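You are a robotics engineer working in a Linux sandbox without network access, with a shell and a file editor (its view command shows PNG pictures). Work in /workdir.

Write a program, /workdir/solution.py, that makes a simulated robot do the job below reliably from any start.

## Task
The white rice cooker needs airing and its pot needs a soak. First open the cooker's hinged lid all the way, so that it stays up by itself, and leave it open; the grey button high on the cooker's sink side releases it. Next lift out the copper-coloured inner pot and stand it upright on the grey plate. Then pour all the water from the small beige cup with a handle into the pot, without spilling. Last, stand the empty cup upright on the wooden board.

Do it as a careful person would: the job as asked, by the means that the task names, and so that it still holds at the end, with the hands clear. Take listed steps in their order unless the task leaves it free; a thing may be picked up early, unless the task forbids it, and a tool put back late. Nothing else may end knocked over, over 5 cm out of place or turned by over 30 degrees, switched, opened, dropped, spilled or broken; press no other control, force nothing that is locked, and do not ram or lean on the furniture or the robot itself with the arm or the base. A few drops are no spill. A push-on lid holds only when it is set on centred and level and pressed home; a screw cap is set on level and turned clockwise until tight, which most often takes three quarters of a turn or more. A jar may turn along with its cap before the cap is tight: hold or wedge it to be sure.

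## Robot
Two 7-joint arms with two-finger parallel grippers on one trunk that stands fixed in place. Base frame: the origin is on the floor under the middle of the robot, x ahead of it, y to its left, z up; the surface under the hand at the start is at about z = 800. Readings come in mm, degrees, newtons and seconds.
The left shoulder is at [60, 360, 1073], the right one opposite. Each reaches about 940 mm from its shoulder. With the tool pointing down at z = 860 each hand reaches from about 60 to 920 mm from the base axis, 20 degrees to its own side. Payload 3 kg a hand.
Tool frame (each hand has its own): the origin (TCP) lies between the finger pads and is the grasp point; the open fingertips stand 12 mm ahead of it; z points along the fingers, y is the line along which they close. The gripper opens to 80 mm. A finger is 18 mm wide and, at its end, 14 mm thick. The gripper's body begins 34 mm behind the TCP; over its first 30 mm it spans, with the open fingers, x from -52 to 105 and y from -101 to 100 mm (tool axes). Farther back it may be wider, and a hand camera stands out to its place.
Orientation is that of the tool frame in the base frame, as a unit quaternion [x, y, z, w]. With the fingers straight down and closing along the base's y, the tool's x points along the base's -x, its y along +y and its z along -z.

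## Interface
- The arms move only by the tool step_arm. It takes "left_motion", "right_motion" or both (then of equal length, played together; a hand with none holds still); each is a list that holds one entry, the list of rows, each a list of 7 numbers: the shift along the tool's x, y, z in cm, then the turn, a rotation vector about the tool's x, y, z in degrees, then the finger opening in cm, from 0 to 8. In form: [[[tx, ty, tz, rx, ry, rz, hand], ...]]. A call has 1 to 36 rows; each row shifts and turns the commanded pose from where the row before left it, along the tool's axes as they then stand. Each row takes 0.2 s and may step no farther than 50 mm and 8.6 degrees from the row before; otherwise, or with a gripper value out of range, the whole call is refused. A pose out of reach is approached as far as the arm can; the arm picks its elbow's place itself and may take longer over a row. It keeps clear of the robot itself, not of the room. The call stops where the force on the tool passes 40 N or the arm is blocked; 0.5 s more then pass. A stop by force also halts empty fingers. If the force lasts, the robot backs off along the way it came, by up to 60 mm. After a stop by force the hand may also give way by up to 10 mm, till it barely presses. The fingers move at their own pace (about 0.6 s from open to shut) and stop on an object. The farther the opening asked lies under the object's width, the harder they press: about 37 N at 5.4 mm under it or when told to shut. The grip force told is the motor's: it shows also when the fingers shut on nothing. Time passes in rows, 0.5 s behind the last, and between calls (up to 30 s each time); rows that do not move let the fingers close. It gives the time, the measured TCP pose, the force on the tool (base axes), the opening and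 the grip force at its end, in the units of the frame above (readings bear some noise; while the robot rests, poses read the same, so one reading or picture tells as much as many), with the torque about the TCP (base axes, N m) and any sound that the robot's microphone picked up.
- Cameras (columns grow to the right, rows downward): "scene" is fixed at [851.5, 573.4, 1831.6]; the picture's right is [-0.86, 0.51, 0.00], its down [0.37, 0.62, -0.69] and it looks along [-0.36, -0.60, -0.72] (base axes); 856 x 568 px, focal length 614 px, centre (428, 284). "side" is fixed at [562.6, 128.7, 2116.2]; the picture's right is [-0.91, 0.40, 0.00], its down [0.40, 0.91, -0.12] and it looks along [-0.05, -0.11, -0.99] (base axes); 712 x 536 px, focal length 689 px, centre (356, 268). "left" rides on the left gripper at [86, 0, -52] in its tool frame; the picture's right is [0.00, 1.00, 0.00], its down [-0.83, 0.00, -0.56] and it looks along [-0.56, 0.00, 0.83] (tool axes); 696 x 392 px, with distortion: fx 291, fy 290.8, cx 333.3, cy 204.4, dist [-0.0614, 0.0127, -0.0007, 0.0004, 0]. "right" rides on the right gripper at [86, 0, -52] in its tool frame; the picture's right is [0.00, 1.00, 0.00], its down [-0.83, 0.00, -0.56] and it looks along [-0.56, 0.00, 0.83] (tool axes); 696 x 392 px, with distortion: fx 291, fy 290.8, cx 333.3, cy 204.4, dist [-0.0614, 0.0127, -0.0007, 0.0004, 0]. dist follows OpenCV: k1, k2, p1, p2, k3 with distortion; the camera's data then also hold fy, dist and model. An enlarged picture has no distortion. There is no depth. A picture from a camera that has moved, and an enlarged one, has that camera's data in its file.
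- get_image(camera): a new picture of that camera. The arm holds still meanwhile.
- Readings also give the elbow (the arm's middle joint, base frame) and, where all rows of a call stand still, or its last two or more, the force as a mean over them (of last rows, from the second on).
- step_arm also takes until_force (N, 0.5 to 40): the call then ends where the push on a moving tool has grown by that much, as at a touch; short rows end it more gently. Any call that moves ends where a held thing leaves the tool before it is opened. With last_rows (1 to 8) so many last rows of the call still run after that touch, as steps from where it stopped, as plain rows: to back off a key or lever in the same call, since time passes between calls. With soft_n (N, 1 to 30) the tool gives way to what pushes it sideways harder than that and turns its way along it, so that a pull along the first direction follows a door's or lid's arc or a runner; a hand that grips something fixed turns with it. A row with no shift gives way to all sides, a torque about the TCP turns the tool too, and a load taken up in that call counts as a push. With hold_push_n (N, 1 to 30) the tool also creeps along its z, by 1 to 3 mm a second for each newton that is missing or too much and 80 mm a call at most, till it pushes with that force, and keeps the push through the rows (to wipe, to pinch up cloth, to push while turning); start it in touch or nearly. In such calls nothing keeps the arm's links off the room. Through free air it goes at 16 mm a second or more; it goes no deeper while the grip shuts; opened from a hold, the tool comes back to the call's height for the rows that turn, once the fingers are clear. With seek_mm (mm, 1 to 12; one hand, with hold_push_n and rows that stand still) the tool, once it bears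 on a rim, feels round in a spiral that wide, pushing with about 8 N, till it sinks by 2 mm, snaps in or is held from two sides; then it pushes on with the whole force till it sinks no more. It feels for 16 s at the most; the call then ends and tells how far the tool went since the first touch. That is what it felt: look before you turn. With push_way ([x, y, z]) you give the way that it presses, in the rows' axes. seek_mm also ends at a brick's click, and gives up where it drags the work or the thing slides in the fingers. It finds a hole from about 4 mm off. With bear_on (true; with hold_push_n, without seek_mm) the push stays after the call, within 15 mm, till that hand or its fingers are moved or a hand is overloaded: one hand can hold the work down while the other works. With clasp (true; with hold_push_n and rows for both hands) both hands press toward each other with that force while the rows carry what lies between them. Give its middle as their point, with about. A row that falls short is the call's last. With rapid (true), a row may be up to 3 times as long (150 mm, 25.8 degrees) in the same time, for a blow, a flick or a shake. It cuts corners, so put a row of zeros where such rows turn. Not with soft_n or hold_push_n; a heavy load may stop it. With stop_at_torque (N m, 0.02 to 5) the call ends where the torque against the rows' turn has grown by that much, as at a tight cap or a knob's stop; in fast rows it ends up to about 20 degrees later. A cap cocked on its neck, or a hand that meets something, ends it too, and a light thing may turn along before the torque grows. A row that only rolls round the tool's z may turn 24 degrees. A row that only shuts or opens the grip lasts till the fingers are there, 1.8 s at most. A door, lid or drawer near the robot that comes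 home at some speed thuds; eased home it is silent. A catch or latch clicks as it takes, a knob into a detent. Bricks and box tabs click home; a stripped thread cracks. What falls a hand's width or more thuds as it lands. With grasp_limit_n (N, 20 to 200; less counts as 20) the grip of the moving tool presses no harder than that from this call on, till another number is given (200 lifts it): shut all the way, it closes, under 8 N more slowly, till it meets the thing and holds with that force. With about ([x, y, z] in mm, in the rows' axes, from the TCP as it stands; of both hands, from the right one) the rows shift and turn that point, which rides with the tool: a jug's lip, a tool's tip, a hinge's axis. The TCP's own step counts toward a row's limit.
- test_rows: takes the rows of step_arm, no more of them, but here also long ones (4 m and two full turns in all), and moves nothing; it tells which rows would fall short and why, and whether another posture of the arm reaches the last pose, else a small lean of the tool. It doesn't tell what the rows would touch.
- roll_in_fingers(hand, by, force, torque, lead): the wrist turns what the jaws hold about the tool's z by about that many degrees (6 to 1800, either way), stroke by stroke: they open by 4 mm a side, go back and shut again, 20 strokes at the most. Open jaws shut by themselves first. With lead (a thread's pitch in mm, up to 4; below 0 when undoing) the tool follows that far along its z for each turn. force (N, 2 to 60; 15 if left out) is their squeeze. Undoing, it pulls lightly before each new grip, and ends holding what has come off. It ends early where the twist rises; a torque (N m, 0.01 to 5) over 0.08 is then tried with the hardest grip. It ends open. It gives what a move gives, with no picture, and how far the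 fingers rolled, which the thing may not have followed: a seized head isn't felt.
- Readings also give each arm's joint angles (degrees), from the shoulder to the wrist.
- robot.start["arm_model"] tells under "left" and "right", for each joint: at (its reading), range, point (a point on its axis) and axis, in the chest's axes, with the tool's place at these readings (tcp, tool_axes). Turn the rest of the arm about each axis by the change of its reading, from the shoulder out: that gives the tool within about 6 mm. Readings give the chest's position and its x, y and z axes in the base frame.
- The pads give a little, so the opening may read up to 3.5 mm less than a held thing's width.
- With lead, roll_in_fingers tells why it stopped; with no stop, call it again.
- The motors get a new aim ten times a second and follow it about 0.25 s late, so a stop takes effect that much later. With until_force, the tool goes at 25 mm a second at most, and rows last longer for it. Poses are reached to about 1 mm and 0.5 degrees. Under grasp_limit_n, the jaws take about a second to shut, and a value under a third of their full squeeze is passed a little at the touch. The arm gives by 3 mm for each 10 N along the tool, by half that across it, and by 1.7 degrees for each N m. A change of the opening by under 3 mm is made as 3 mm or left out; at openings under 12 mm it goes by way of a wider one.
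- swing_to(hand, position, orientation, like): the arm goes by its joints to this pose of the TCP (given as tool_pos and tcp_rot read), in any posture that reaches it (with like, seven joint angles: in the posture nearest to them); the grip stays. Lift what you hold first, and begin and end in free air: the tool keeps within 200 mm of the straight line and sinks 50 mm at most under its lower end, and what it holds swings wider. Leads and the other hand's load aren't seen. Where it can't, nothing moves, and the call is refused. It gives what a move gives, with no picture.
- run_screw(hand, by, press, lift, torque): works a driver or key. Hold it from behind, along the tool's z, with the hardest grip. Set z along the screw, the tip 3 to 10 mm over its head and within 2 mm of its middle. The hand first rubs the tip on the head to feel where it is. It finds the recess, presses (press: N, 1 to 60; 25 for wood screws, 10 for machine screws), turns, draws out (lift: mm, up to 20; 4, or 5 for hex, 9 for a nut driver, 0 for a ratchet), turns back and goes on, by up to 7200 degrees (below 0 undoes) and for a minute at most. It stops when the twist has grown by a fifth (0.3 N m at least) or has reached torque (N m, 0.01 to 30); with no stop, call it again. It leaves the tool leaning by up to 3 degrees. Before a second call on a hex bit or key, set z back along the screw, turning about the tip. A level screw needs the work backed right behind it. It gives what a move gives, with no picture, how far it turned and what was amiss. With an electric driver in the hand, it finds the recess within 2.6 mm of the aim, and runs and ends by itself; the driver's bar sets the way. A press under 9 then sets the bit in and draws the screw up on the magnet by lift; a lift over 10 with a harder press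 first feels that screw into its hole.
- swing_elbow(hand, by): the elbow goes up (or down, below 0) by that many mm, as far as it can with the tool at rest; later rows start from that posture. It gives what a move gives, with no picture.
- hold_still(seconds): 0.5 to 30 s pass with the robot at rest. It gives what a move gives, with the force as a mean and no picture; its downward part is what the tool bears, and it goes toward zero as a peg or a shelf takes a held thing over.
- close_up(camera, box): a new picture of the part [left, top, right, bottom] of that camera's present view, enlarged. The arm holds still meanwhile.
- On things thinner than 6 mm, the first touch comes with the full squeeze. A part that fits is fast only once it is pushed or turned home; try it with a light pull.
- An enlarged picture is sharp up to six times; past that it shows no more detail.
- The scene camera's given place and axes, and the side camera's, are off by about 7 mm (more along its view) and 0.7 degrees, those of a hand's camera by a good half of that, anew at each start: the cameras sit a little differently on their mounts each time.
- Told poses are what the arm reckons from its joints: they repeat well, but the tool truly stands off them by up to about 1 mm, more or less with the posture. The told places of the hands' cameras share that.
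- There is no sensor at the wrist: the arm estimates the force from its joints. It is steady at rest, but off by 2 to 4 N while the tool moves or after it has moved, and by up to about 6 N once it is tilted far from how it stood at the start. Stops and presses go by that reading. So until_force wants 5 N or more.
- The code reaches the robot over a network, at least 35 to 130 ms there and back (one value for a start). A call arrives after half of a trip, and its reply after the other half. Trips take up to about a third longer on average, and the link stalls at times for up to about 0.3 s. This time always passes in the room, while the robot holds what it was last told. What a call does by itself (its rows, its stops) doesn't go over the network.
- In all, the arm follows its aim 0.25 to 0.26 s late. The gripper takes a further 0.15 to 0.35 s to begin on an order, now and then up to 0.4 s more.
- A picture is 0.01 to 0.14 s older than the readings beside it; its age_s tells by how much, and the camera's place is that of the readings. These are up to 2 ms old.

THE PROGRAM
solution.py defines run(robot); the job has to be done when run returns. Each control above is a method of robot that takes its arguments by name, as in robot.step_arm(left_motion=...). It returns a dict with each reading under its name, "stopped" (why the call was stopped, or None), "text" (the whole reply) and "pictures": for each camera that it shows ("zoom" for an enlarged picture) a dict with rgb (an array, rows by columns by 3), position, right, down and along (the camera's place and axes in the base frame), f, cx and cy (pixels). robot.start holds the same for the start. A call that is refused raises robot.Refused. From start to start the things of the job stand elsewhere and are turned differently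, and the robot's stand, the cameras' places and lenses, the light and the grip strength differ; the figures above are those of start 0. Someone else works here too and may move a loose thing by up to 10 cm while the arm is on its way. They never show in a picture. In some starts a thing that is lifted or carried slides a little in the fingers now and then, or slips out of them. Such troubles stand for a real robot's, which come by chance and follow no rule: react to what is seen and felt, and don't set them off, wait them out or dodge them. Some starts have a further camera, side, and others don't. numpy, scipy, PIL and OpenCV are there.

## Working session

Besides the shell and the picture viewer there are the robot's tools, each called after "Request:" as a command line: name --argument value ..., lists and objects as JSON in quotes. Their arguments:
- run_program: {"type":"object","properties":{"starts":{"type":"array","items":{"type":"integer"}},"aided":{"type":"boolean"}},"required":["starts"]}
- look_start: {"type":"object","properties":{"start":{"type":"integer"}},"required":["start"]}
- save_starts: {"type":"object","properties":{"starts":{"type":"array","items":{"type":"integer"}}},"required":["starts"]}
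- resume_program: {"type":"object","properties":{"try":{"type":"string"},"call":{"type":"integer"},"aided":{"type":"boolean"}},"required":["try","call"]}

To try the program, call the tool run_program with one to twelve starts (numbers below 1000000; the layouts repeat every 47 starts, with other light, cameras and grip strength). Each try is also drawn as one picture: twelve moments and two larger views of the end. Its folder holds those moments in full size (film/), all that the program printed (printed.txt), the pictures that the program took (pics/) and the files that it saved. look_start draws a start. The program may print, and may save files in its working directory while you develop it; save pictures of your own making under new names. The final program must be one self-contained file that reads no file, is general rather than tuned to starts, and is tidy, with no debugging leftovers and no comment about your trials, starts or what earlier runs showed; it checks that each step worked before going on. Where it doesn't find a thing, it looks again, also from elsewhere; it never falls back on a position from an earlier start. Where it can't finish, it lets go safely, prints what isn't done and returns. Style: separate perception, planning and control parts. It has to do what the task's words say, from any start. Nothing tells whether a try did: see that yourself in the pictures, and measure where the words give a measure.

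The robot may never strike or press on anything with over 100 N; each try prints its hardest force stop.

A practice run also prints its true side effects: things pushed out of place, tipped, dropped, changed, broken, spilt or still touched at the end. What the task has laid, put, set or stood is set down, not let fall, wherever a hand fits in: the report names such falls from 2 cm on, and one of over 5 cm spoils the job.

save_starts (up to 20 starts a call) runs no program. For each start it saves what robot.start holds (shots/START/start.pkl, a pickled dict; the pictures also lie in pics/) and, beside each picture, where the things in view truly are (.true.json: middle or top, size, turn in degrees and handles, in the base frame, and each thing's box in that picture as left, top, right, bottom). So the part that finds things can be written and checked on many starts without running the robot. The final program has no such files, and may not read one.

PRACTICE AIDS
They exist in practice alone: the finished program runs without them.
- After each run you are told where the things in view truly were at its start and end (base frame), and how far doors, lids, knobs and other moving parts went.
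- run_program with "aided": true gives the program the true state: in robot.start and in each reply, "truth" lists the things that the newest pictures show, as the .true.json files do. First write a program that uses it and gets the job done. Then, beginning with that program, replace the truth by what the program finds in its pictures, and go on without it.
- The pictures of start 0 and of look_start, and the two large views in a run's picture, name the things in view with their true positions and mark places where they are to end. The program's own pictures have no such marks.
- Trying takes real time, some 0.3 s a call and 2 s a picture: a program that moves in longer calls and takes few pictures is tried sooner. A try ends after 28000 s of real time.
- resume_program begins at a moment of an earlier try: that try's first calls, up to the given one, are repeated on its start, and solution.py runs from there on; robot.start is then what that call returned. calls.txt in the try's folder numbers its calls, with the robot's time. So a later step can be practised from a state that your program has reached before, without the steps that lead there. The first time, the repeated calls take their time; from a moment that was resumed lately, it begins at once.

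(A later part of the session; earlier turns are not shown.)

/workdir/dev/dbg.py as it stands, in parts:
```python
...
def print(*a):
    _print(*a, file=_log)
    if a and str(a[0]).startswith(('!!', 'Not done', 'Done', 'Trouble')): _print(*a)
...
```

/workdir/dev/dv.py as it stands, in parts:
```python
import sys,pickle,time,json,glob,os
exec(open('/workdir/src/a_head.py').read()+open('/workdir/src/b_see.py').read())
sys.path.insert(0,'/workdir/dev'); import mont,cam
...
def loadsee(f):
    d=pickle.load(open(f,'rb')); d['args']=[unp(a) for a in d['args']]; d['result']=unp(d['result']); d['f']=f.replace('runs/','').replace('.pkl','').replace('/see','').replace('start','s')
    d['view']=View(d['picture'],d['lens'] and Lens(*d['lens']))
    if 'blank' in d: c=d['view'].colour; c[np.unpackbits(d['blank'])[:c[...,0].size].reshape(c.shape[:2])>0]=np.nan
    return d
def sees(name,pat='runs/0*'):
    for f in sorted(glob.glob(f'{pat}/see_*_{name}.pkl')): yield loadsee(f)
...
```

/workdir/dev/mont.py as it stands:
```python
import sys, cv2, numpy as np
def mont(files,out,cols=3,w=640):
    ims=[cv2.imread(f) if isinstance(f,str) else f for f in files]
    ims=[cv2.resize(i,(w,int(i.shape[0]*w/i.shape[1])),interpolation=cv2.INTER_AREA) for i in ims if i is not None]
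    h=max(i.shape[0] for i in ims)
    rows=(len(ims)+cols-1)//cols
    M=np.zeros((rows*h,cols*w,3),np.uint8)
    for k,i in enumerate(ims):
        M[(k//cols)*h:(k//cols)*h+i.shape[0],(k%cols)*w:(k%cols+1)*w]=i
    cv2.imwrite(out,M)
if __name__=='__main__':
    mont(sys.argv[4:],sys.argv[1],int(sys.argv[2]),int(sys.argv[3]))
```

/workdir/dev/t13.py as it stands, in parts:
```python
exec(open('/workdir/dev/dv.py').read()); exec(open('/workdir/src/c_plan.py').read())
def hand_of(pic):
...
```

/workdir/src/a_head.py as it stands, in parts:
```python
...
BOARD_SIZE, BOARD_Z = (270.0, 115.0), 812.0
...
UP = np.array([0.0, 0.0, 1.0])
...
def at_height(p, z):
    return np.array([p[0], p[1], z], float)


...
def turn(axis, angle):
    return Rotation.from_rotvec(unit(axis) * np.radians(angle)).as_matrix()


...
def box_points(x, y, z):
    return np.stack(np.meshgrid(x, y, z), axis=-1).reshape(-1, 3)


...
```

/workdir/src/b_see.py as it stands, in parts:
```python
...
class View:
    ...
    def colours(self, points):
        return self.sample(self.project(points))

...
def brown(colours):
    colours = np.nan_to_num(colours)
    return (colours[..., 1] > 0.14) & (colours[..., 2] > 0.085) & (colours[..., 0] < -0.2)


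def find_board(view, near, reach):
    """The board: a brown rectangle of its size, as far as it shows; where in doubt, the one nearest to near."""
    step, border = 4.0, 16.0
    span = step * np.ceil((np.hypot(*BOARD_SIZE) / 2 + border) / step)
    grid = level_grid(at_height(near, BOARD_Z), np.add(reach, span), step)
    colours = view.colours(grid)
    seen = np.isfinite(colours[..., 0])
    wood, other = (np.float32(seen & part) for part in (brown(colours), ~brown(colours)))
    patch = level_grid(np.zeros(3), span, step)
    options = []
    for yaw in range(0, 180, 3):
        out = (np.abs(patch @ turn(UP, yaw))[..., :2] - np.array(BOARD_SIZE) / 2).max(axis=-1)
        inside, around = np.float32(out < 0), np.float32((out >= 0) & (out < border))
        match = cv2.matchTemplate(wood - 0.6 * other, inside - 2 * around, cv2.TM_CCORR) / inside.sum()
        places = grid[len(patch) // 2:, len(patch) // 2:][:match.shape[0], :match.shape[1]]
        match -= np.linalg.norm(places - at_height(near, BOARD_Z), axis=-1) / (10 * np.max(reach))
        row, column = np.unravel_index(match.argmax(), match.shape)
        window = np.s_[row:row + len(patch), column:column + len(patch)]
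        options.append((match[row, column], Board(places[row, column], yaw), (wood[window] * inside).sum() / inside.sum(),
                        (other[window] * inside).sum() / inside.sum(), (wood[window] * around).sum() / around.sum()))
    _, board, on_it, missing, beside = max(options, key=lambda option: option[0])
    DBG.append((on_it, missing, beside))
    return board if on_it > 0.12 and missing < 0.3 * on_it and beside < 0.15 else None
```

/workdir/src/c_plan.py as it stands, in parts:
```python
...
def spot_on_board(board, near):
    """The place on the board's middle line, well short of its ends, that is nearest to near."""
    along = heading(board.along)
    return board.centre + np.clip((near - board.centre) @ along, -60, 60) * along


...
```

Request:
run_program --starts '[62,63,65]' --aided true

```text
start 62: the program ran to its end; ended at 325 s after 156 calls; force stops 0; side effects: none; picture: runs/029_start62/film.png
truly, at the start (base frame, mm): rice cooker lid middle [817.0, 110.0, 1016.0], turned to 1.5 degrees (shut 0.0, open 86.0); side plate middle [453.0, 368.0, 810.0], turned 170.0 degrees; cup middle [444.0, -293.0, 834.0], turned 9.0 degrees; wooden board middle [623.0, -293.0, 806.0], turned -91.0 degrees
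truly, at the end (base frame, mm): rice cooker lid middle [839.0, -29.0, 1121.0], turned to 86.0 degrees (shut 0.0, open 86.0); inner pot middle [449.0, 366.0, 871.0], turned 169.0 degrees; side plate middle [453.0, 365.0, 810.0], turned 167.0 degrees; cup middle [630.0, -310.0, 846.0], turned -70.0 degrees; wooden board middle [623.0, -293.0, 806.0], turned -91.0 degrees
truly, parts that move: rice cooker lid turns from 0 (shut) to 86 (open) degrees: 1.5 at the start, 1.5 to 86 on the way, 86 at the end; lid release button slides from 0 (shut) to 5 (open) mm: -0 at the start, -0 to 3.6 on the way, -0 at the end; cook lever slides from 0 (shut) to 14 (open) mm: -0 at the start, -0 to -0 on the way, -0 at the end; tap knob turns from 0 (shut) to 180 (open) degrees: 0 at the start, 0 to 0 on the way, 0 at the end; soap pump slides from 0 (shut) to 16 (open) mm: -0 at the start, -0 to -0 on the way, -0 at the end; right soap box clip turns from 0 (shut) to 90 (open) degrees: 60 at the start, 60 to 60 on the way, 60 at the end; stove knob turns from 0 (shut) to 160 (open) degrees: 0 at the start, 0 to 0 on the way, 0 at the end; pot sensor slides from 0 (shut) to 5 (open) mm: -0 at the start, -0 to -0 on the way, -0 at the end
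!! FAULT pot_drop
Trouble: dropped.
!! FAULT board_moved
!! FAULT cup_moved
!! MISSED 20 find_cup
Trouble: the cup has moved.
!! FAULT slide1
Trouble: the cup slid in the fingers.
!! FAULT slide2
Trouble: the cup slid in the fingers.
Done.

start 63: the program ran to its end; ended at 433 s after 329 calls; force stops 0; side effects: plush cloth was pushed out of place; picture: runs/029_start63/film.png
truly, at the start (base frame, mm): rice cooker lid middle [767.0, 160.0, 1016.0], turned to 1.5 degrees (shut 0.0, open 86.0); side plate middle [334.0, 143.0, 810.0], turned -6.0 degrees; cup middle [299.0, -38.0, 834.0], turned 13.0 degrees; wooden board middle [551.0, -291.0, 809.0], turned 120.0 degrees
truly, at the end (base frame, mm): rice cooker lid middle [789.0, 21.0, 1121.0], turned to 86.0 degrees (shut 0.0, open 86.0); inner pot middle [328.0, 137.0, 879.0], turned 127.0 degrees; side plate middle [334.0, 143.0, 810.0], turned -6.0 degrees; cup middle [297.0, -31.0, 834.0], turned 44.0 degrees; wooden board middle [551.0, -291.0, 809.0], turned 120.0 degrees
truly, parts that move: rice cooker lid turns from 0 (shut) to 86 (open) degrees: 1.5 at the start, 1.5 to 86 on the way, 86 at the end; lid release button slides from 0 (shut) to 5 (open) mm: -0 at the start, -0 to 3.9 on the way, -0 at the end; cook lever slides from 0 (shut) to 14 (open) mm: -0 at the start, -0 to -0 on the way, -0 at the end; tap knob turns from 0 (shut) to 180 (open) degrees: 0 at the start, 0 to 0 on the way, 0 at the end; soap pump slides from 0 (shut) to 16 (open) mm: -0 at the start, -0 to -0 on the way, -0 at the end; right soap box clip turns from 0 (shut) to 90 (open) degrees: 60 at the start, 60 to 60 on the way, 60 at the end; stove knob turns from 0 (shut) to 160 (open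) degrees: 0 at the start, 0 to 0 on the way, 0 at the end
!! FAULT pot_drop
Trouble: dropped.
!! MISSED 17 find_plate
!! WRONG 18 find_resting_pot [-7.7, 13.3, 50.6]
!! FAULT board_moved
!! FAULT cup_moved
!! MISSED 22 find_cup
Trouble: the cup has moved.
!! FAULT slide1
Trouble: the cup slid in the fingers.
!! FAULT slide2
Trouble: the cup slid in the fingers.
!! MISSED 32 find_resting_pot
!! WRONG 33 find_resting_pot [6.0, -25.0, 50.7]
!! MISSED 35 find_resting_pot
!! WRONG 36 find_resting_pot [-4.3, -22.1, 50.7]
!! MISSED 37 find_board
!! MISSED 38 find_board
!! MISSED 39 find_board
!! MISSED 40 find_board
!! MISSED 41 find_board
!! MISSED 42 find_board
!! MISSED 43 find_board
Trouble: the left arm has no way to where it is needed.
!! MISSED 44 find_board
!! MISSED 45 find_board
!! MISSED 46 find_board
!! MISSED 47 find_board
!! MISSED 48 find_board
!! MISSED 49 find_board
!! MISSED 50 find_board
Trouble: the left arm has no way to where it is needed.
!! MISSED 51 find_board
!! MISSED 52 find_board
!! MISSED 53 find_board
!! MISSED 54 find_board
!! MISSED 55 find_board
!! MISSED 56 find_board
!! MISSED 57 find_board
Trouble: the left arm has no way to where it is needed.
!! MISSED 58 find_board
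!! MISSED 59 find_board
!! MISSED 60 find_board
!! MISSED 61 find_board
!! MISSED 62 find_board
!! MISSED 63 find_board
!! MISSED 64 find_board
Trouble: the left arm has no way to where it is needed.
!! MISSED 65 find_board
!! MISSED 66 find_board
!! MISSED 67 find_board
!! MISSED 68 find_board
!! MISSED 69 find_board
!! MISSED 70 find_board
!! MISSED 71 find_board
Trouble: the left arm has no way to where it is needed.
Not done: standing the cup on the board.

start 65: the program ran to its end; ended at 174 s after 95 calls; force stops 0; side effects: inner pot was dropped, not set down; picture: runs/029_start65/film.png
truly, at the start (base frame, mm): rice cooker lid middle [817.0, 110.0, 1016.0], turned to 1.5 degrees (shut 0.0, open 86.0); side plate middle [368.0, 110.0, 810.0], turned -24.0 degrees; cup middle [419.0, -122.0, 834.0], turned -4.0 degrees; wooden board middle [449.0, -340.0, 806.0], turned -112.0 degrees
truly, at the end (base frame, mm): rice cooker lid middle [839.0, -29.0, 1121.0], turned to 86.0 degrees (shut 0.0, open 86.0); inner pot middle [388.0, 125.0, 873.0], turned -12.0 degrees; side plate middle [370.0, 109.0, 810.0], turned -17.0 degrees; cup middle [419.0, -122.0, 834.0], turned -4.0 degrees; wooden board middle [449.0, -340.0, 806.0], turned -112.0 degrees
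truly, parts that move: rice cooker lid turns from 0 (shut) to 86 (open) degrees: 1.5 at the start, 1.5 to 86 on the way, 86 at the end; lid release button slides from 0 (shut) to 5 (open) mm: -0 at the start, -0 to 4.3 on the way, -0 at the end; cook lever slides from 0 (shut) to 14 (open) mm: -0 at the start, -0 to -0 on the way, -0 at the end; tap knob turns from 0 (shut) to 180 (open) degrees: 0 at the start, 0 to 0 on the way, 0 at the end; soap pump slides from 0 (shut) to 16 (open) mm: -0 at the start, -0 to -0 on the way, -0 at the end; right soap box clip turns from 0 (shut) to 90 (open) degrees: 60 at the start, 60 to 60 on the way, 60 at the end; stove knob turns from 0 (shut) to 160 (open) degrees: 0 at the start, 0 to 0 on the way, 0 at the end
!! FAULT pot_drop
Trouble: dropped.
!! WRONG 13 find_resting_pot [16.6, 6.4, 42.2]
Trouble: the fingers met the pot.
!! WRONG 15 find_resting_pot [17.2, 5.2, 42.4]
Trouble: the fingers met the pot.
!! WRONG 17 find_resting_pot [18.9, 6.0, 42.1]
Trouble: the fingers met the pot.
Trouble: the fingers met the pot.
!! WRONG 21 find_resting_pot [15.0, 5.2, 43.5]
Trouble: the fingers met the pot.
Not done: standing the pot on the plate, pouring the water into the pot, standing the cup on the board.
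```

```bash
cd /workdir && awk '/FAULT pot_drop/{f=1} /== take_cup/{f=0} f' runs/029_start63/log.txt | cut -c1-200 | head -60; echo ...; grep -n "MISSED 37" -B22 -A22 runs/029_start63/log.txt | cut -c1-200
```

```text
!! FAULT pot_drop
   94.6 l 30 p[ 479.6   59.5 1071.5] w2.7 F[ 1  0 -2] q[ 16  -2  20 119   1  70  33]  
          held [482.0, 149.0, 1031.0] yaw 38.0 tilt 2 now None in tool [-4.6 86.9 45.6]
   96.0 l  2 p[ 479.6   59.6 1071.6] w30.0 F[ 1 -1  0] q[ 16  -2  20 119   1  70  33]  
Trouble: dropped.
== withdraw
   99.2 l 13 p[ 485.5   55.7 1131. ] w30.0 F[ 1 -1 -1] q[ 16  -2  19 111   1  78  33]  
  102.5 l 13 p[ 491.7   52.  1190.3] w30.0 F[ 1 -1 -1] q[ 16  -1  19 101   1  87  34]  
== withdraw
== take_pot
  103.8 l  2 p[ 491.6   51.9 1190.2] w44.1 F[ 1 -1 -1] q[ 16  -1  19 101   1  87  34]  
== search
  105.8 l  6 p[ 452.8  259.6 1308. ] w44.1 F[ 0 -3  0] q[  4  -1   6  83   8 131  14]  
SEE 12 find_resting_pot -> ([447.7, -23.6, 926.2] [0.0, 0.0, 1.0]) | true [451.0, -26.0, 869.0] yaw 44.0 tilt 8 now None (0.4s) [0.35, 1.0]
  109.5 l 12 p[ 397.5 -101.5 1046.1] w44.1 F[ 1 -1  2] q[ 25   6  30 115  -3  60  26]  
SEE 13 find_resting_pot -> ([450.3, -37.0, 928.7] [0.0, 0.0, 1.0]) | true [451.0, -26.0, 869.0] yaw 44.0 tilt 8 now None (0.2s) [0.37, 1.0]
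  111.6 l  6 p[ 405.4 -115.8  958.4] w44.1 F[0 0 0] q[ 27  16  28 117 -10  49  31]  
  114.4 l 11 p[ 404.9 -115.   907.4] w44.1 F[1 0 1] q[ 29  21  26 119 -14  43  33]  
  115.8 l  2 p[ 404.5 -114.5  908.3] w5.5 F[-1  1  3] q[ 29  21  26 119 -15  43  34]  
          held [453.0, -37.0, 868.0] yaw 39.0 tilt 6 now None in tool [-3.  90.6 42.1]
  120.0 l 18 p[ 405.5 -114.2  993.2] w4.3 F[ 0  0 -6] q[ 27  13  28 116  -8  53  29]  
          held [454.0, -42.0, 944.0] yaw 37.0 tilt 6 now None in tool [-5.4 86.6 49.6]
== stand_pot
  124.8 l 20 p[410.9  90.  996.7] w4.3 F[ 0  0 -4] q[ 20 -12  18 144   5  49  94]  
          held [339.0, 140.0, 945.0] yaw 125.0 tilt 5 now None in tool [-6.7 86.8 52.5]
  127.2 r  8 p[ 399.2 -143.  1074.4] w80.0 F[ 2 -2  2] q[ -3  -5  12 132  48  98 -29]  
SEE 14 find_held_pot -> ([334.8, 138.4, 1001.3] [-0.083, -0.012, 0.996]) | true [340.0, 139.0, 945.0] yaw 125.0 tilt 5 now None (0.4s) [0.58, 1.0]
SEE 15 find_plate -> [330.8, 140.7, 820.0] | true [334.0, 143.0, 810.0] yaw -7.0 tilt 0 now None (0.2s) [0.38, 0.62, 1.0]
  131.2 l 13 p[406.6  91.5 935.6] w4.3 F[ 2  0 -1] q[ 19  -5  18 145   7  43  92]  
          held [331.0, 140.0, 889.0] yaw 125.0 tilt 2 now None in tool [-6.4 86.3 52.5]
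  133.9 l 24 p[407.1  91.6 925. ] w4.3 F[ 0 -2  1] q[ 19  -3  18 145   6  42  92] stopped in row 11 (left hand): the force on the tool changed by as much as  
          held [330.0, 141.0, 881.0] yaw 125.0 tilt 3 now None in tool [-6.4 87.5 51.2]
  136.2 l  2 p[407.3  91.4 925.9] w44.1 F[ 1 -1  1] q[ 19  -3  18 145   6  43  93]  
  139.6 l 14 p[405.2  94.3 994.5] w44.1 F[ 0 -2 -1] q[ 19 -12  17 143   8  53  90]  
  142.7 l 12 p[ 451.4  259.3 1308.5] w44.1 F[-1 -3  0] q[ 15  -1  -5  83   8 132  14]  
== check_pot
  143.8 r  1 p[ 397.8 -137.9 1074.2] w80.0 F[ 1 -3  1] q[ -3  -5  12 132  49  98 -29]  
SEE 16 find_resting_pot -> ([323.0, 135.1, 929.6] [0.0, 0.0, 1.0]) | true [328.0, 137.0, 879.0] yaw 127.0 tilt 5 now None (0.2s) [0.44, 1.0]
SEE 17 find_plate -> None | true [334.0, 143.0, 810.0] yaw -6.0 tilt 0 now None (0.3s) [0.23, 0.52, 0.94]
!! MISSED 17 find_plate
  147.3 r 11 p[ 499.1  -63.5 1105.6] w80.0 F[ 0 -1  2] q[  6   8  21 103  20  90 -80]  
SEE 18 find_resting_pot -> ([320.3, 150.3, 929.6] [0.0, 0.0, 1.0]) | true [328.0, 137.0, 879.0] yaw 127.0 tilt 5 now None (0.2s) [0.59, 1.0]
!! WRONG 18 find_resting_pot [-7.7, 13.3, 50.6]
SEE 19 find_plate -> [339.9, 142.4, 820.0] | true [334.0, 143.0, 810.0] yaw -6.0 tilt 0 now None (0.2s) [0.32, 0.58, 0.88]
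...
196-SEE 34 find_cup_slide -> [1.5, 0.0, 0.0] | true [356.4, 112.2, 998.0] yaw 134.0 tilt 1 now None (0.0s) [0.45]
197-SEE 35 find_resting_pot -> None | true [328.0, 137.0, 879.0] yaw 127.0 tilt 5 now None (0.2s) [0.24, 1.0]
198-!! MISSED 35 find_resting_pot
199-  269.9 l  7 p[ 417.2  336.8 1127. ] w44.1 F[-1 -1  3] q[  4  -4 -16 119  25 117 -37]  
200-SEE 36 find_resting_pot -> ([323.7, 114.9, 929.7] [0.0, 0.0, 1.0]) | true [328.0, 137.0, 879.0] yaw 127.0 tilt 5 now None (0.2s) [0.3, 1.0]
201-!! WRONG 36 find_resting_pot [-4.3, -22.1, 50.7]
202-  272.4 l  7 p[ 450.7  258.9 1309.1] w44.1 F[-1 -2  0] q[ 13  -1  -2  83   7 132  14]  
203-  274.6 r  8 p[345.3 115.1 976.5] w65.5 F[ 0 -1  1] q[   3   28   54  110    3   70 -124]  
204-          held [347.2, 115.0, 960.0] yaw 133.0 tilt 1 now None in tool [  1.1 -10.8  18.5]
205-  282.2 r 35 p[311.  115.  997.2] w65.1 F[-2  0 -1] q[ 37  15  47 134 -96  86 -37]  
206-          held [325.6, 110.7, 994.0] yaw 73.0 tilt 109 now None in tool [  0.3 -10.1  19.2]
207-  284.8 r 10 p[311. 115. 997.] w65.1 F[-2  1 -2] q[ 37  15  47 134 -96  86 -37]  
208-          held [325.6, 110.7, 994.0] yaw 73.0 tilt 109 now None in tool [  0.4 -10.1  19.2]
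209-  289.3 r 19 p[344.6 115.2 976.4] w65.1 F[ 0 -1  2] q[   3   28   54  110    3   71 -124]  
210-          held [346.4, 115.2, 960.0] yaw 134.0 tilt 1 now None in tool [  0.8 -10.8  18.5]
211-== stand_cup
212-== carry_cup
213-  296.6 r 32 p[ 471.  -242.7  890.6] w65.1 F[1 0 1] q[ -28   15   39  132    5   64 -156]  
214-          held [472.3, -243.1, 874.0] yaw 119.0 tilt 1 now None in tool [  0.5 -10.7  18.9]
215-  297.9 r  4 p[ 471.1 -241.4  904.2] w65.1 F[0 0 0] q[ -28   13   40  131    6   66 -156]  
216-          held [472.3, -242.1, 888.0] yaw 119.0 tilt 1 now None in tool [  0.2 -10.4  18.6]
217-SEE 37 find_board -> None | true [551.0, -291.0, 809.0] yaw 120.0 tilt 1 now None (0.1s) [0.22, 0.1, 0.03]
218:!! MISSED 37 find_board
219-== search
220-SEE 38 find_board -> None | true [551.0, -291.0, 809.0] yaw 120.0 tilt 1 now None (0.2s) [0.46, 0.54, 0.0]
221-!! MISSED 38 find_board
222-  300.9 l  7 p[ 456.    30.8 1156.4] w44.1 F[ 0 -2  0] q[ 23   9   8  94  20 104  31]  
223-SEE 39 find_board -> None | true [551.0, -291.0, 809.0] yaw 120.0 tilt 1 now None (0.2s) [0.65, 0.04, 0.22]
224-!! MISSED 39 find_board
225-  303.8 l  9 p[ 323.4  -35.6 1147.8] w44.1 F[ 0 -2 -1] q[ 39   2  24 103 -13 101   8]  
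226-SEE 40 find_board -> None | true [551.0, -291.0, 809.0] yaw 120.0 tilt 1 now None (0.2s) [0.31, 0.21, 0.0]
227-!! MISSED 40 find_board
228-  306.9 l 10 p[ 455.9  178.3 1110.5] w44.1 F[ 0 -2  2] q[ 16  -3  -6 118  30  98  -4]  
229-SEE 41 find_board -> None | true [551.0, -291.0, 809.0] yaw 120.0 tilt 1 now None (0.2s) [0.72, 0.28, 0.03]
230-!! MISSED 41 find_board
231-  309.4 l  7 p[ 449.1 -102.8 1097.9] w44.1 F[-1  0  2] q[ 28  10   8 110  57  73  33]  
232-SEE 42 find_board -> None | true [551.0, -291.0, 809.0] yaw 120.0 tilt 1 now None (0.2s) [0.89, 0.11, 0.36]
233-!! MISSED 42 find_board
234-  312.3 l  9 p[ 316.6 -143.5 1109.7] w44.1 F[-1  2  4] q[ 41 -10  18 134  61  34  49]  
235-SEE 43 find_board -> None | true [551.0, -291.0, 809.0] yaw 120.0 tilt 1 now None (0.2s) [0.27, 0.73, 0.0]
236-!! MISSED 43 find_board
237-    TEST left hand would fall short: row 18, 19, 20, 21, 22 (row 18: the arm would meet the other arm; short by 8.0 mm and 17.0 degrees; no clear posture reaches the last pose from here; it does w
238-    TEST left hand would fall short: row 18, 19, 20, 21, 22 (row 18: the arm would meet the other arm; short by 8.0 mm and 17.0 degrees; no clear posture reaches the last pose from here; it does w
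239-    TEST left hand would fall short: row 16, 17, 18, 19, 20, 21, 22 (row 16: the arm would meet the other arm; short by 8.0 mm and 19.0 degrees; no clear posture reaches the last pose from here; i
240-    TEST left hand would fall short: row 19, 20, 21, 22 (row 19: the arm would meet the other arm; short by 6.0 mm and 13.0 degrees; no clear posture reaches the last pose from here; it does with 
```

```bash
cd /workdir && awk '/FAULT pot_drop/{f=1} f' runs/029_start65/log.txt | cut -c1-200 | head -24; python3 dev/mont.py out/m.png 3 500 runs/029_start63/film/11*.png $(ls runs/029_start63/pics/*.png | sed -n '13p;16p;20p;21p') $(ls runs/029_start65/pics/*.png | sed -n '13p;14p;15p') $(ls runs/029_start63/pics/*right.png | tail -1)
```

```text
!! FAULT pot_drop
   95.7 l 24 p[ 438.2  107.4 1065. ] w2.8 F[-1  0 -3] q[ 21 -16  15 137  -4  59 -59]  
          held [526.0, 96.0, 1024.0] yaw -56.0 tilt 2 now None in tool [-7.1 85.8 45.8]
   97.1 l  2 p[ 438.2  107.4 1065.3] w29.8 F[-2  0  0] q[ 20 -16  15 137  -4  59 -59]  
Trouble: dropped.
== withdraw
  100.3 l 13 p[ 433.8  101.5 1124.7] w29.8 F[-1  0 -2] q[ 21 -19  15 130  -3  68 -59]  
  103.5 l 13 p[ 429.5   95.5 1184.5] w29.8 F[-2  1 -2] q[ 21 -20  15 122  -2  77 -60]  
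== withdraw
== take_pot
  104.8 l  2 p[ 429.4   95.4 1184.6] w43.8 F[-3  0 -1] q[ 21 -20  15 122  -2  77 -60]  
== search
  108.5 l 14 p[ 453.3  259.9 1307.7] w43.8 F[-3  1 -1] q[  4  -1   6  82   8 132  14]  
SEE 12 find_resting_pot -> ([386.6, 117.7, 916.7] [0.0, 0.0, 1.0]) | true [388.0, 125.0, 873.0] yaw -12.0 tilt 6 now None (0.5s) [0.55, 1.0]
  111.7 l  9 p[ 340.5   38.1 1037.8] w43.8 F[-1  1  1] q[ 20 -21  28 143  12  56  10]  
SEE 13 find_resting_pot -> ([404.6, 131.4, 915.2] [0.0, 0.0, 1.0]) | true [388.0, 125.0, 873.0] yaw -12.0 tilt 6 now None (0.2s) [0.37, 1.0]
!! WRONG 13 find_resting_pot [16.6, 6.4, 42.2]
  114.0 l  7 p[359.6  52.4 944.3] w43.8 F[-1 -2  2] q[ 17 -10  29 150   7  39  11]  
  115.5 l 11 p[359.6  51.6 936.9] w44.0 F[-2 -1  2] q[ 17  -9  29 150   7  37  11] stopped in row 4 (left hand): the force on the tool changed by as much as w 
Trouble: the fingers met the pot.
== withdraw
  118.7 l 13 p[359.3  52.9 996.7] w43.8 F[-3  0 -1] q[ 18 -16  27 146  10  48   8]  
== withdraw
== take_pot
```

View /workdir/out/m.png

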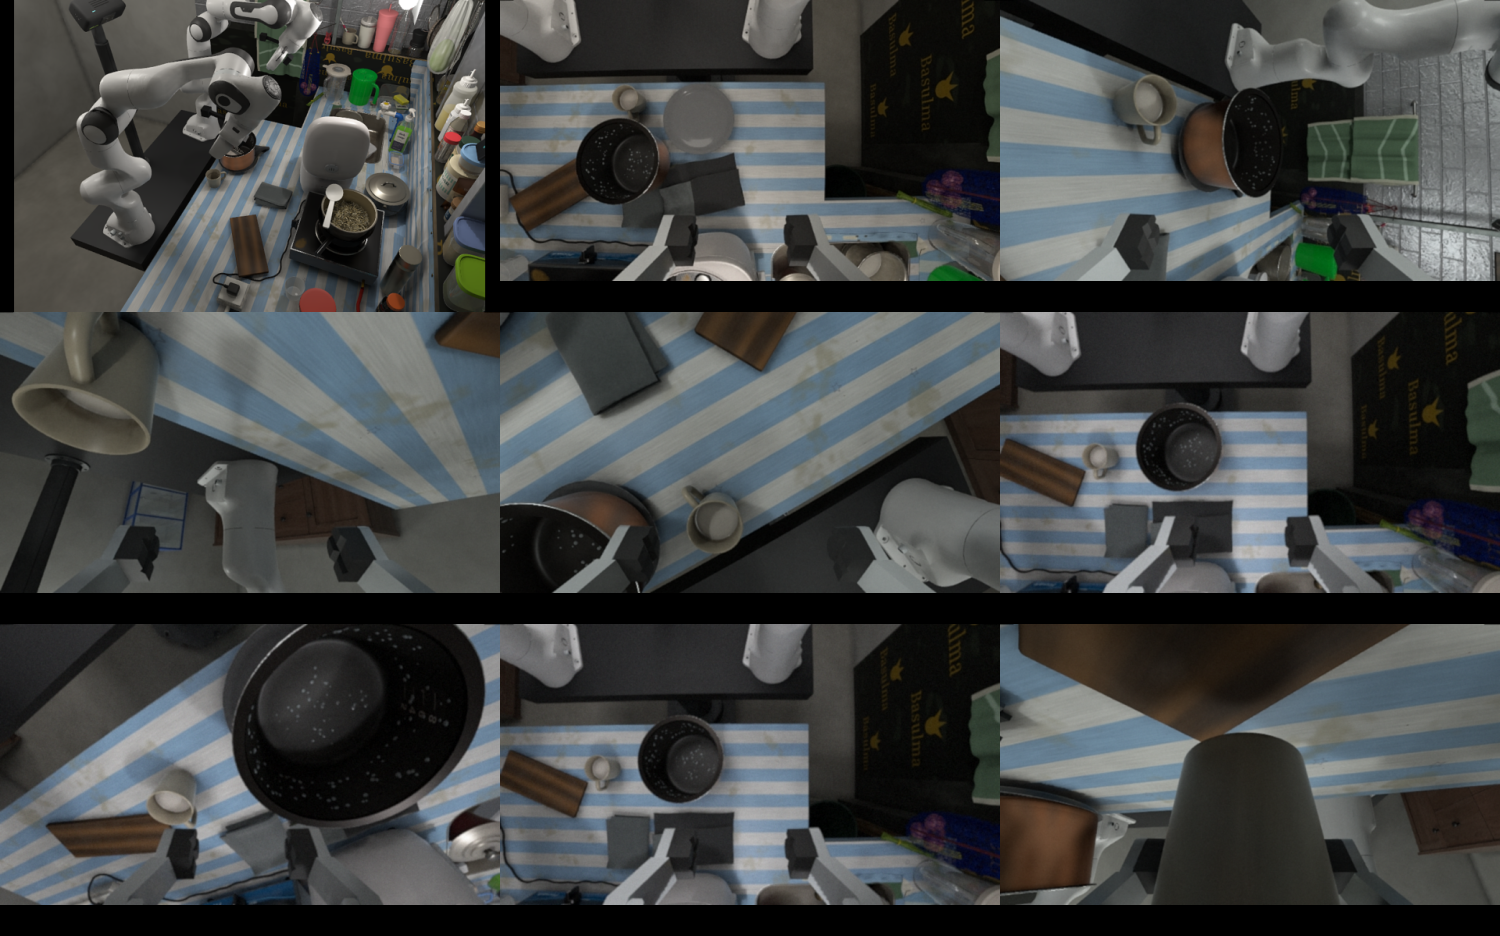

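```bash
cd /workdir && cat > /tmp/t.py <<'E'
exec(open('/workdir/dev/dv.py').read())
ims=[]
for f in ('029_start63/see_37','028_start102/see_23','027_start55/see_21','027_start53/see_20'):
    d=loadsee('runs/'+f+'_find_board.pkl'); v=d['view']; t=d['truth']['wooden board']
    pts=at_height(t['centre'],BOARD_Z)+box_points(np.arange(-125,126,3.),np.arange(-48,49,3.),[0])@turn(UP,t['yaw']).T
    c=v.colours(pts); c=c[np.isfinite(c[:,0])]; b=brown(c)
    print(f,len(c),b.mean(),'\n  not brown',np.percentile(c[~b],[10,50,90],axis=0).T.round(2).tolist() if (~b).any() else '','\n  brown',np.percentile(c[b],[10,50,90],axis=0).T.round(2).tolist())
    im=np.ascontiguousarray(d['picture']['rgb'][:,:,::-1]).copy(); m=brown(v.colour); ims+= [im.copy()]; im[m]=(0,0,255); im[np.isnan(v.colour[...,0])]=(255,0,0); ims.append(im)
mont.mont(ims,'out/m.png',4,380)
E
python3 /tmp/t.py
```

```text
029_start63/see_37 683 0.9926793557833089 
  not brown [[-1.59, -1.25, -1.17], [0.13, 0.14, 0.14], [0.11, 0.12, 0.14]] 
  brown [[-1.7, -1.37, -0.99], [0.17, 0.25, 0.39], [0.14, 0.18, 0.24]]
028_start102/see_23 622 1.0 
  not brown  
  brown [[-1.83, -1.59, -1.18], [0.26, 0.36, 0.48], [0.18, 0.23, 0.27]]
027_start55/see_21 756 1.0 
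  not brown  
  brown [[-1.88, -1.64, -1.16], [0.26, 0.37, 0.47], [0.18, 0.23, 0.27]]
027_start53/see_20 2120 1.0 
  not brown  
  brown [[-1.61, -1.14, -0.92], [0.22, 0.3, 0.4], [0.16, 0.21, 0.25]]
```

View /workdir/out/m.png

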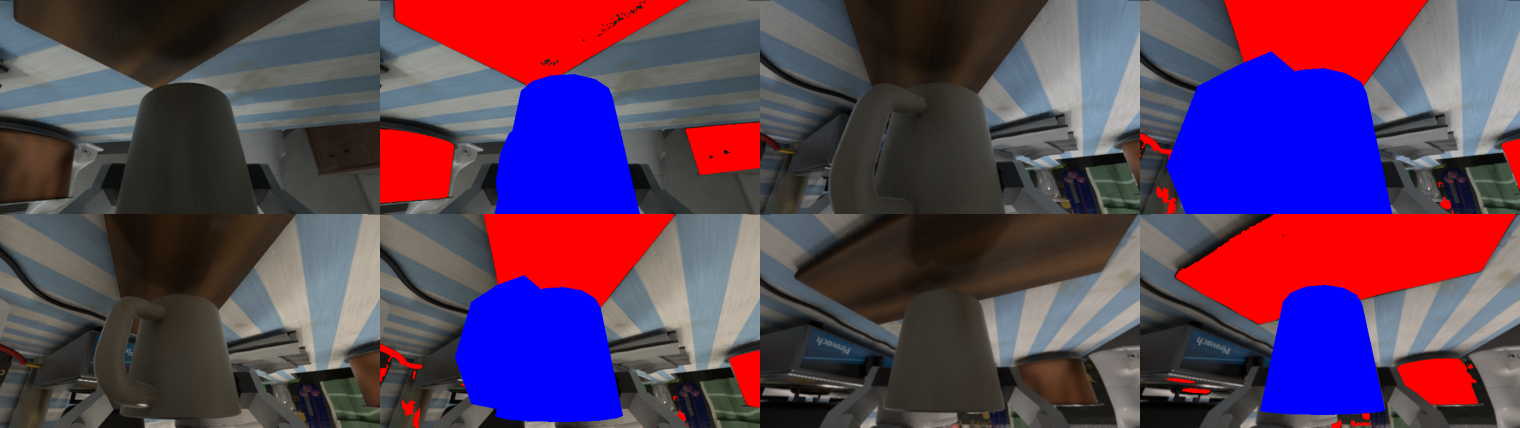

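```bash
cd /workdir && cat > dev/t16.py <<'E'
exec(open('/workdir/dev/dv.py').read()); exec(open('/workdir/src/c_plan.py').read())
import inspect,itertools
src=open('/workdir/src/b_see.py').read(); src=src[src.index('def find_board'):]
D=[d for d in sees('find_board','runs/02[4-9]*') if 'wooden board' in d['truth'] and not ('025_s55' in d['f'] and int(d['f'].split('_')[2])>22) and not ('029_s63' in d['f'] and int(d['f'].split('_')[2])>37)]
close=[d for d in D if d['view'].place[2]<1000]; far=[d for d in D if d['view'].place[2]>=1000][::3]
print(len(close),len(far))
rng=np.random.default_rng(0)
for w,k in ((0.6,10),(1.5,10),(1.5,25),(3,10)):
    exec(src.replace('0.6 * other',f'{w} * other').replace('(10 * np.max',f'({k} * np.max'))
    for name,S in (('close',close),('far',far)):
        none=[];marg=[]
        for d in S:
            near,reach=d['args']; t=d['truth']['wooden board']
            b=find_board(d['view'],near,reach)
            if b is None: none.append(d['f'][:10]); continue
            spot=spot_on_board(b,at_height(near,BOARD_Z)) if name=='close' else b.centre
            loc=np.abs((spot-t['centre'])@turn(UP,t['yaw']))[:2]
            marg.append(((np.array(BOARD_SIZE)/2-loc).min(),d['f'][:10]))
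        marg.sort()
        print(w,k,name,'none',none,'worst',[(round(m),f) for m,f in marg[:4]],flush=True)
E
time python3 dev/t16.py
```

```text
32 18
0.6 10 close none ['028_s102_2', '029_s63_37'] worst [(50, '027_s57_20'), (50, '028_s57_25'), (54, '025_s52_20'), (54, '024_s8_23_')]
0.6 10 far none [] worst [(48, '024_s8_26_'), (53, '028_s58_16'), (54, '025_s52_22'), (55, '027_s53_16')]
1.5 10 close none ['024_s8_23_', '024_s8_25_', '024_s8_27_', '025_s48_20', '028_s102_2', '029_s62_31', '029_s63_37'] worst [(50, '027_s57_20'), (54, '025_s51_20'), (54, '028_s57_25'), (54, '028_s59_23')]
1.5 10 far none [] worst [(48, '024_s8_26_'), (53, '028_s58_16'), (54, '027_s57_22'), (55, '027_s53_16')]
1.5 25 close none ['024_s8_23_', '024_s8_25_', '024_s8_27_', '025_s48_20', '029_s62_31', '029_s63_37'] worst [(50, '028_s102_2'), (50, '027_s57_20'), (54, '025_s51_20'), (54, '028_s57_25')]
1.5 25 far none [] worst [(48, '024_s8_26_'), (53, '028_s58_16'), (54, '027_s57_22'), (55, '027_s53_16')]
3 10 close none ['024_s8_23_', '024_s8_25_', '025_s55_22', '029_s62_31', '029_s63_37'] worst [(47, '028_s102_2'), (50, '027_s57_20'), (54, '024_s8_27_'), (54, '025_s51_20')]
3 10 far none [] worst [(48, '024_s8_26_'), (53, '028_s58_16'), (54, '027_s57_22'), (55, '027_s53_16')]
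real	0m24.366s
user	0m23.231s
sys	0m0.523s
```

```bash
cd /workdir && python3 - <<'E'
s=open('src/b_see.py').read()
s=s.replace('''        match = cv2.matchTemplate(wood - 0.6 * other, inside - 2 * around, cv2.TM_CCORR) / inside.sum()
''','''        match = (cv2.matchTemplate(wood - 0.6 * other, inside, cv2.TM_CCORR)
                 - 2 * cv2.matchTemplate(wood, around, cv2.TM_CCORR)) / inside.sum()
''')
open('src/b_see.py','w').write(s)
E
sed -i 's/for w,k in .*/for w,k in ((0.6,10),(1.5,10),(1.5,25),(3,15)):/' dev/t16.py; python3 dev/t16.py
```

```text
32 18
0.6 10 close none [] worst [(54, '025_s51_20'), (54, '027_s57_20'), (54, '028_s57_25'), (54, '028_s59_23')]
0.6 10 far none [] worst [(48, '024_s8_26_'), (53, '028_s58_16'), (54, '025_s52_22'), (55, '027_s53_16')]
1.5 10 close none [] worst [(52, '025_s50_20'), (53, '028_s60_27'), (53, '029_s62_31'), (54, '025_s51_20')]
1.5 10 far none [] worst [(48, '024_s8_26_'), (52, '029_s62_34'), (53, '028_s58_16'), (54, '025_s52_22')]
1.5 25 close none [] worst [(52, '025_s50_20'), (53, '028_s60_27'), (53, '029_s62_31'), (54, '025_s51_20')]
1.5 25 far none [] worst [(48, '024_s8_26_'), (52, '029_s62_34'), (53, '028_s58_16'), (54, '025_s52_22')]
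3 15 close none [] worst [(52, '025_s50_20'), (53, '028_s60_27'), (53, '029_s62_31'), (54, '025_s51_20')]
3 15 far none [] worst [(48, '024_s8_26_'), (53, '028_s58_16'), (54, '025_s52_22'), (54, '027_s57_22')]
```

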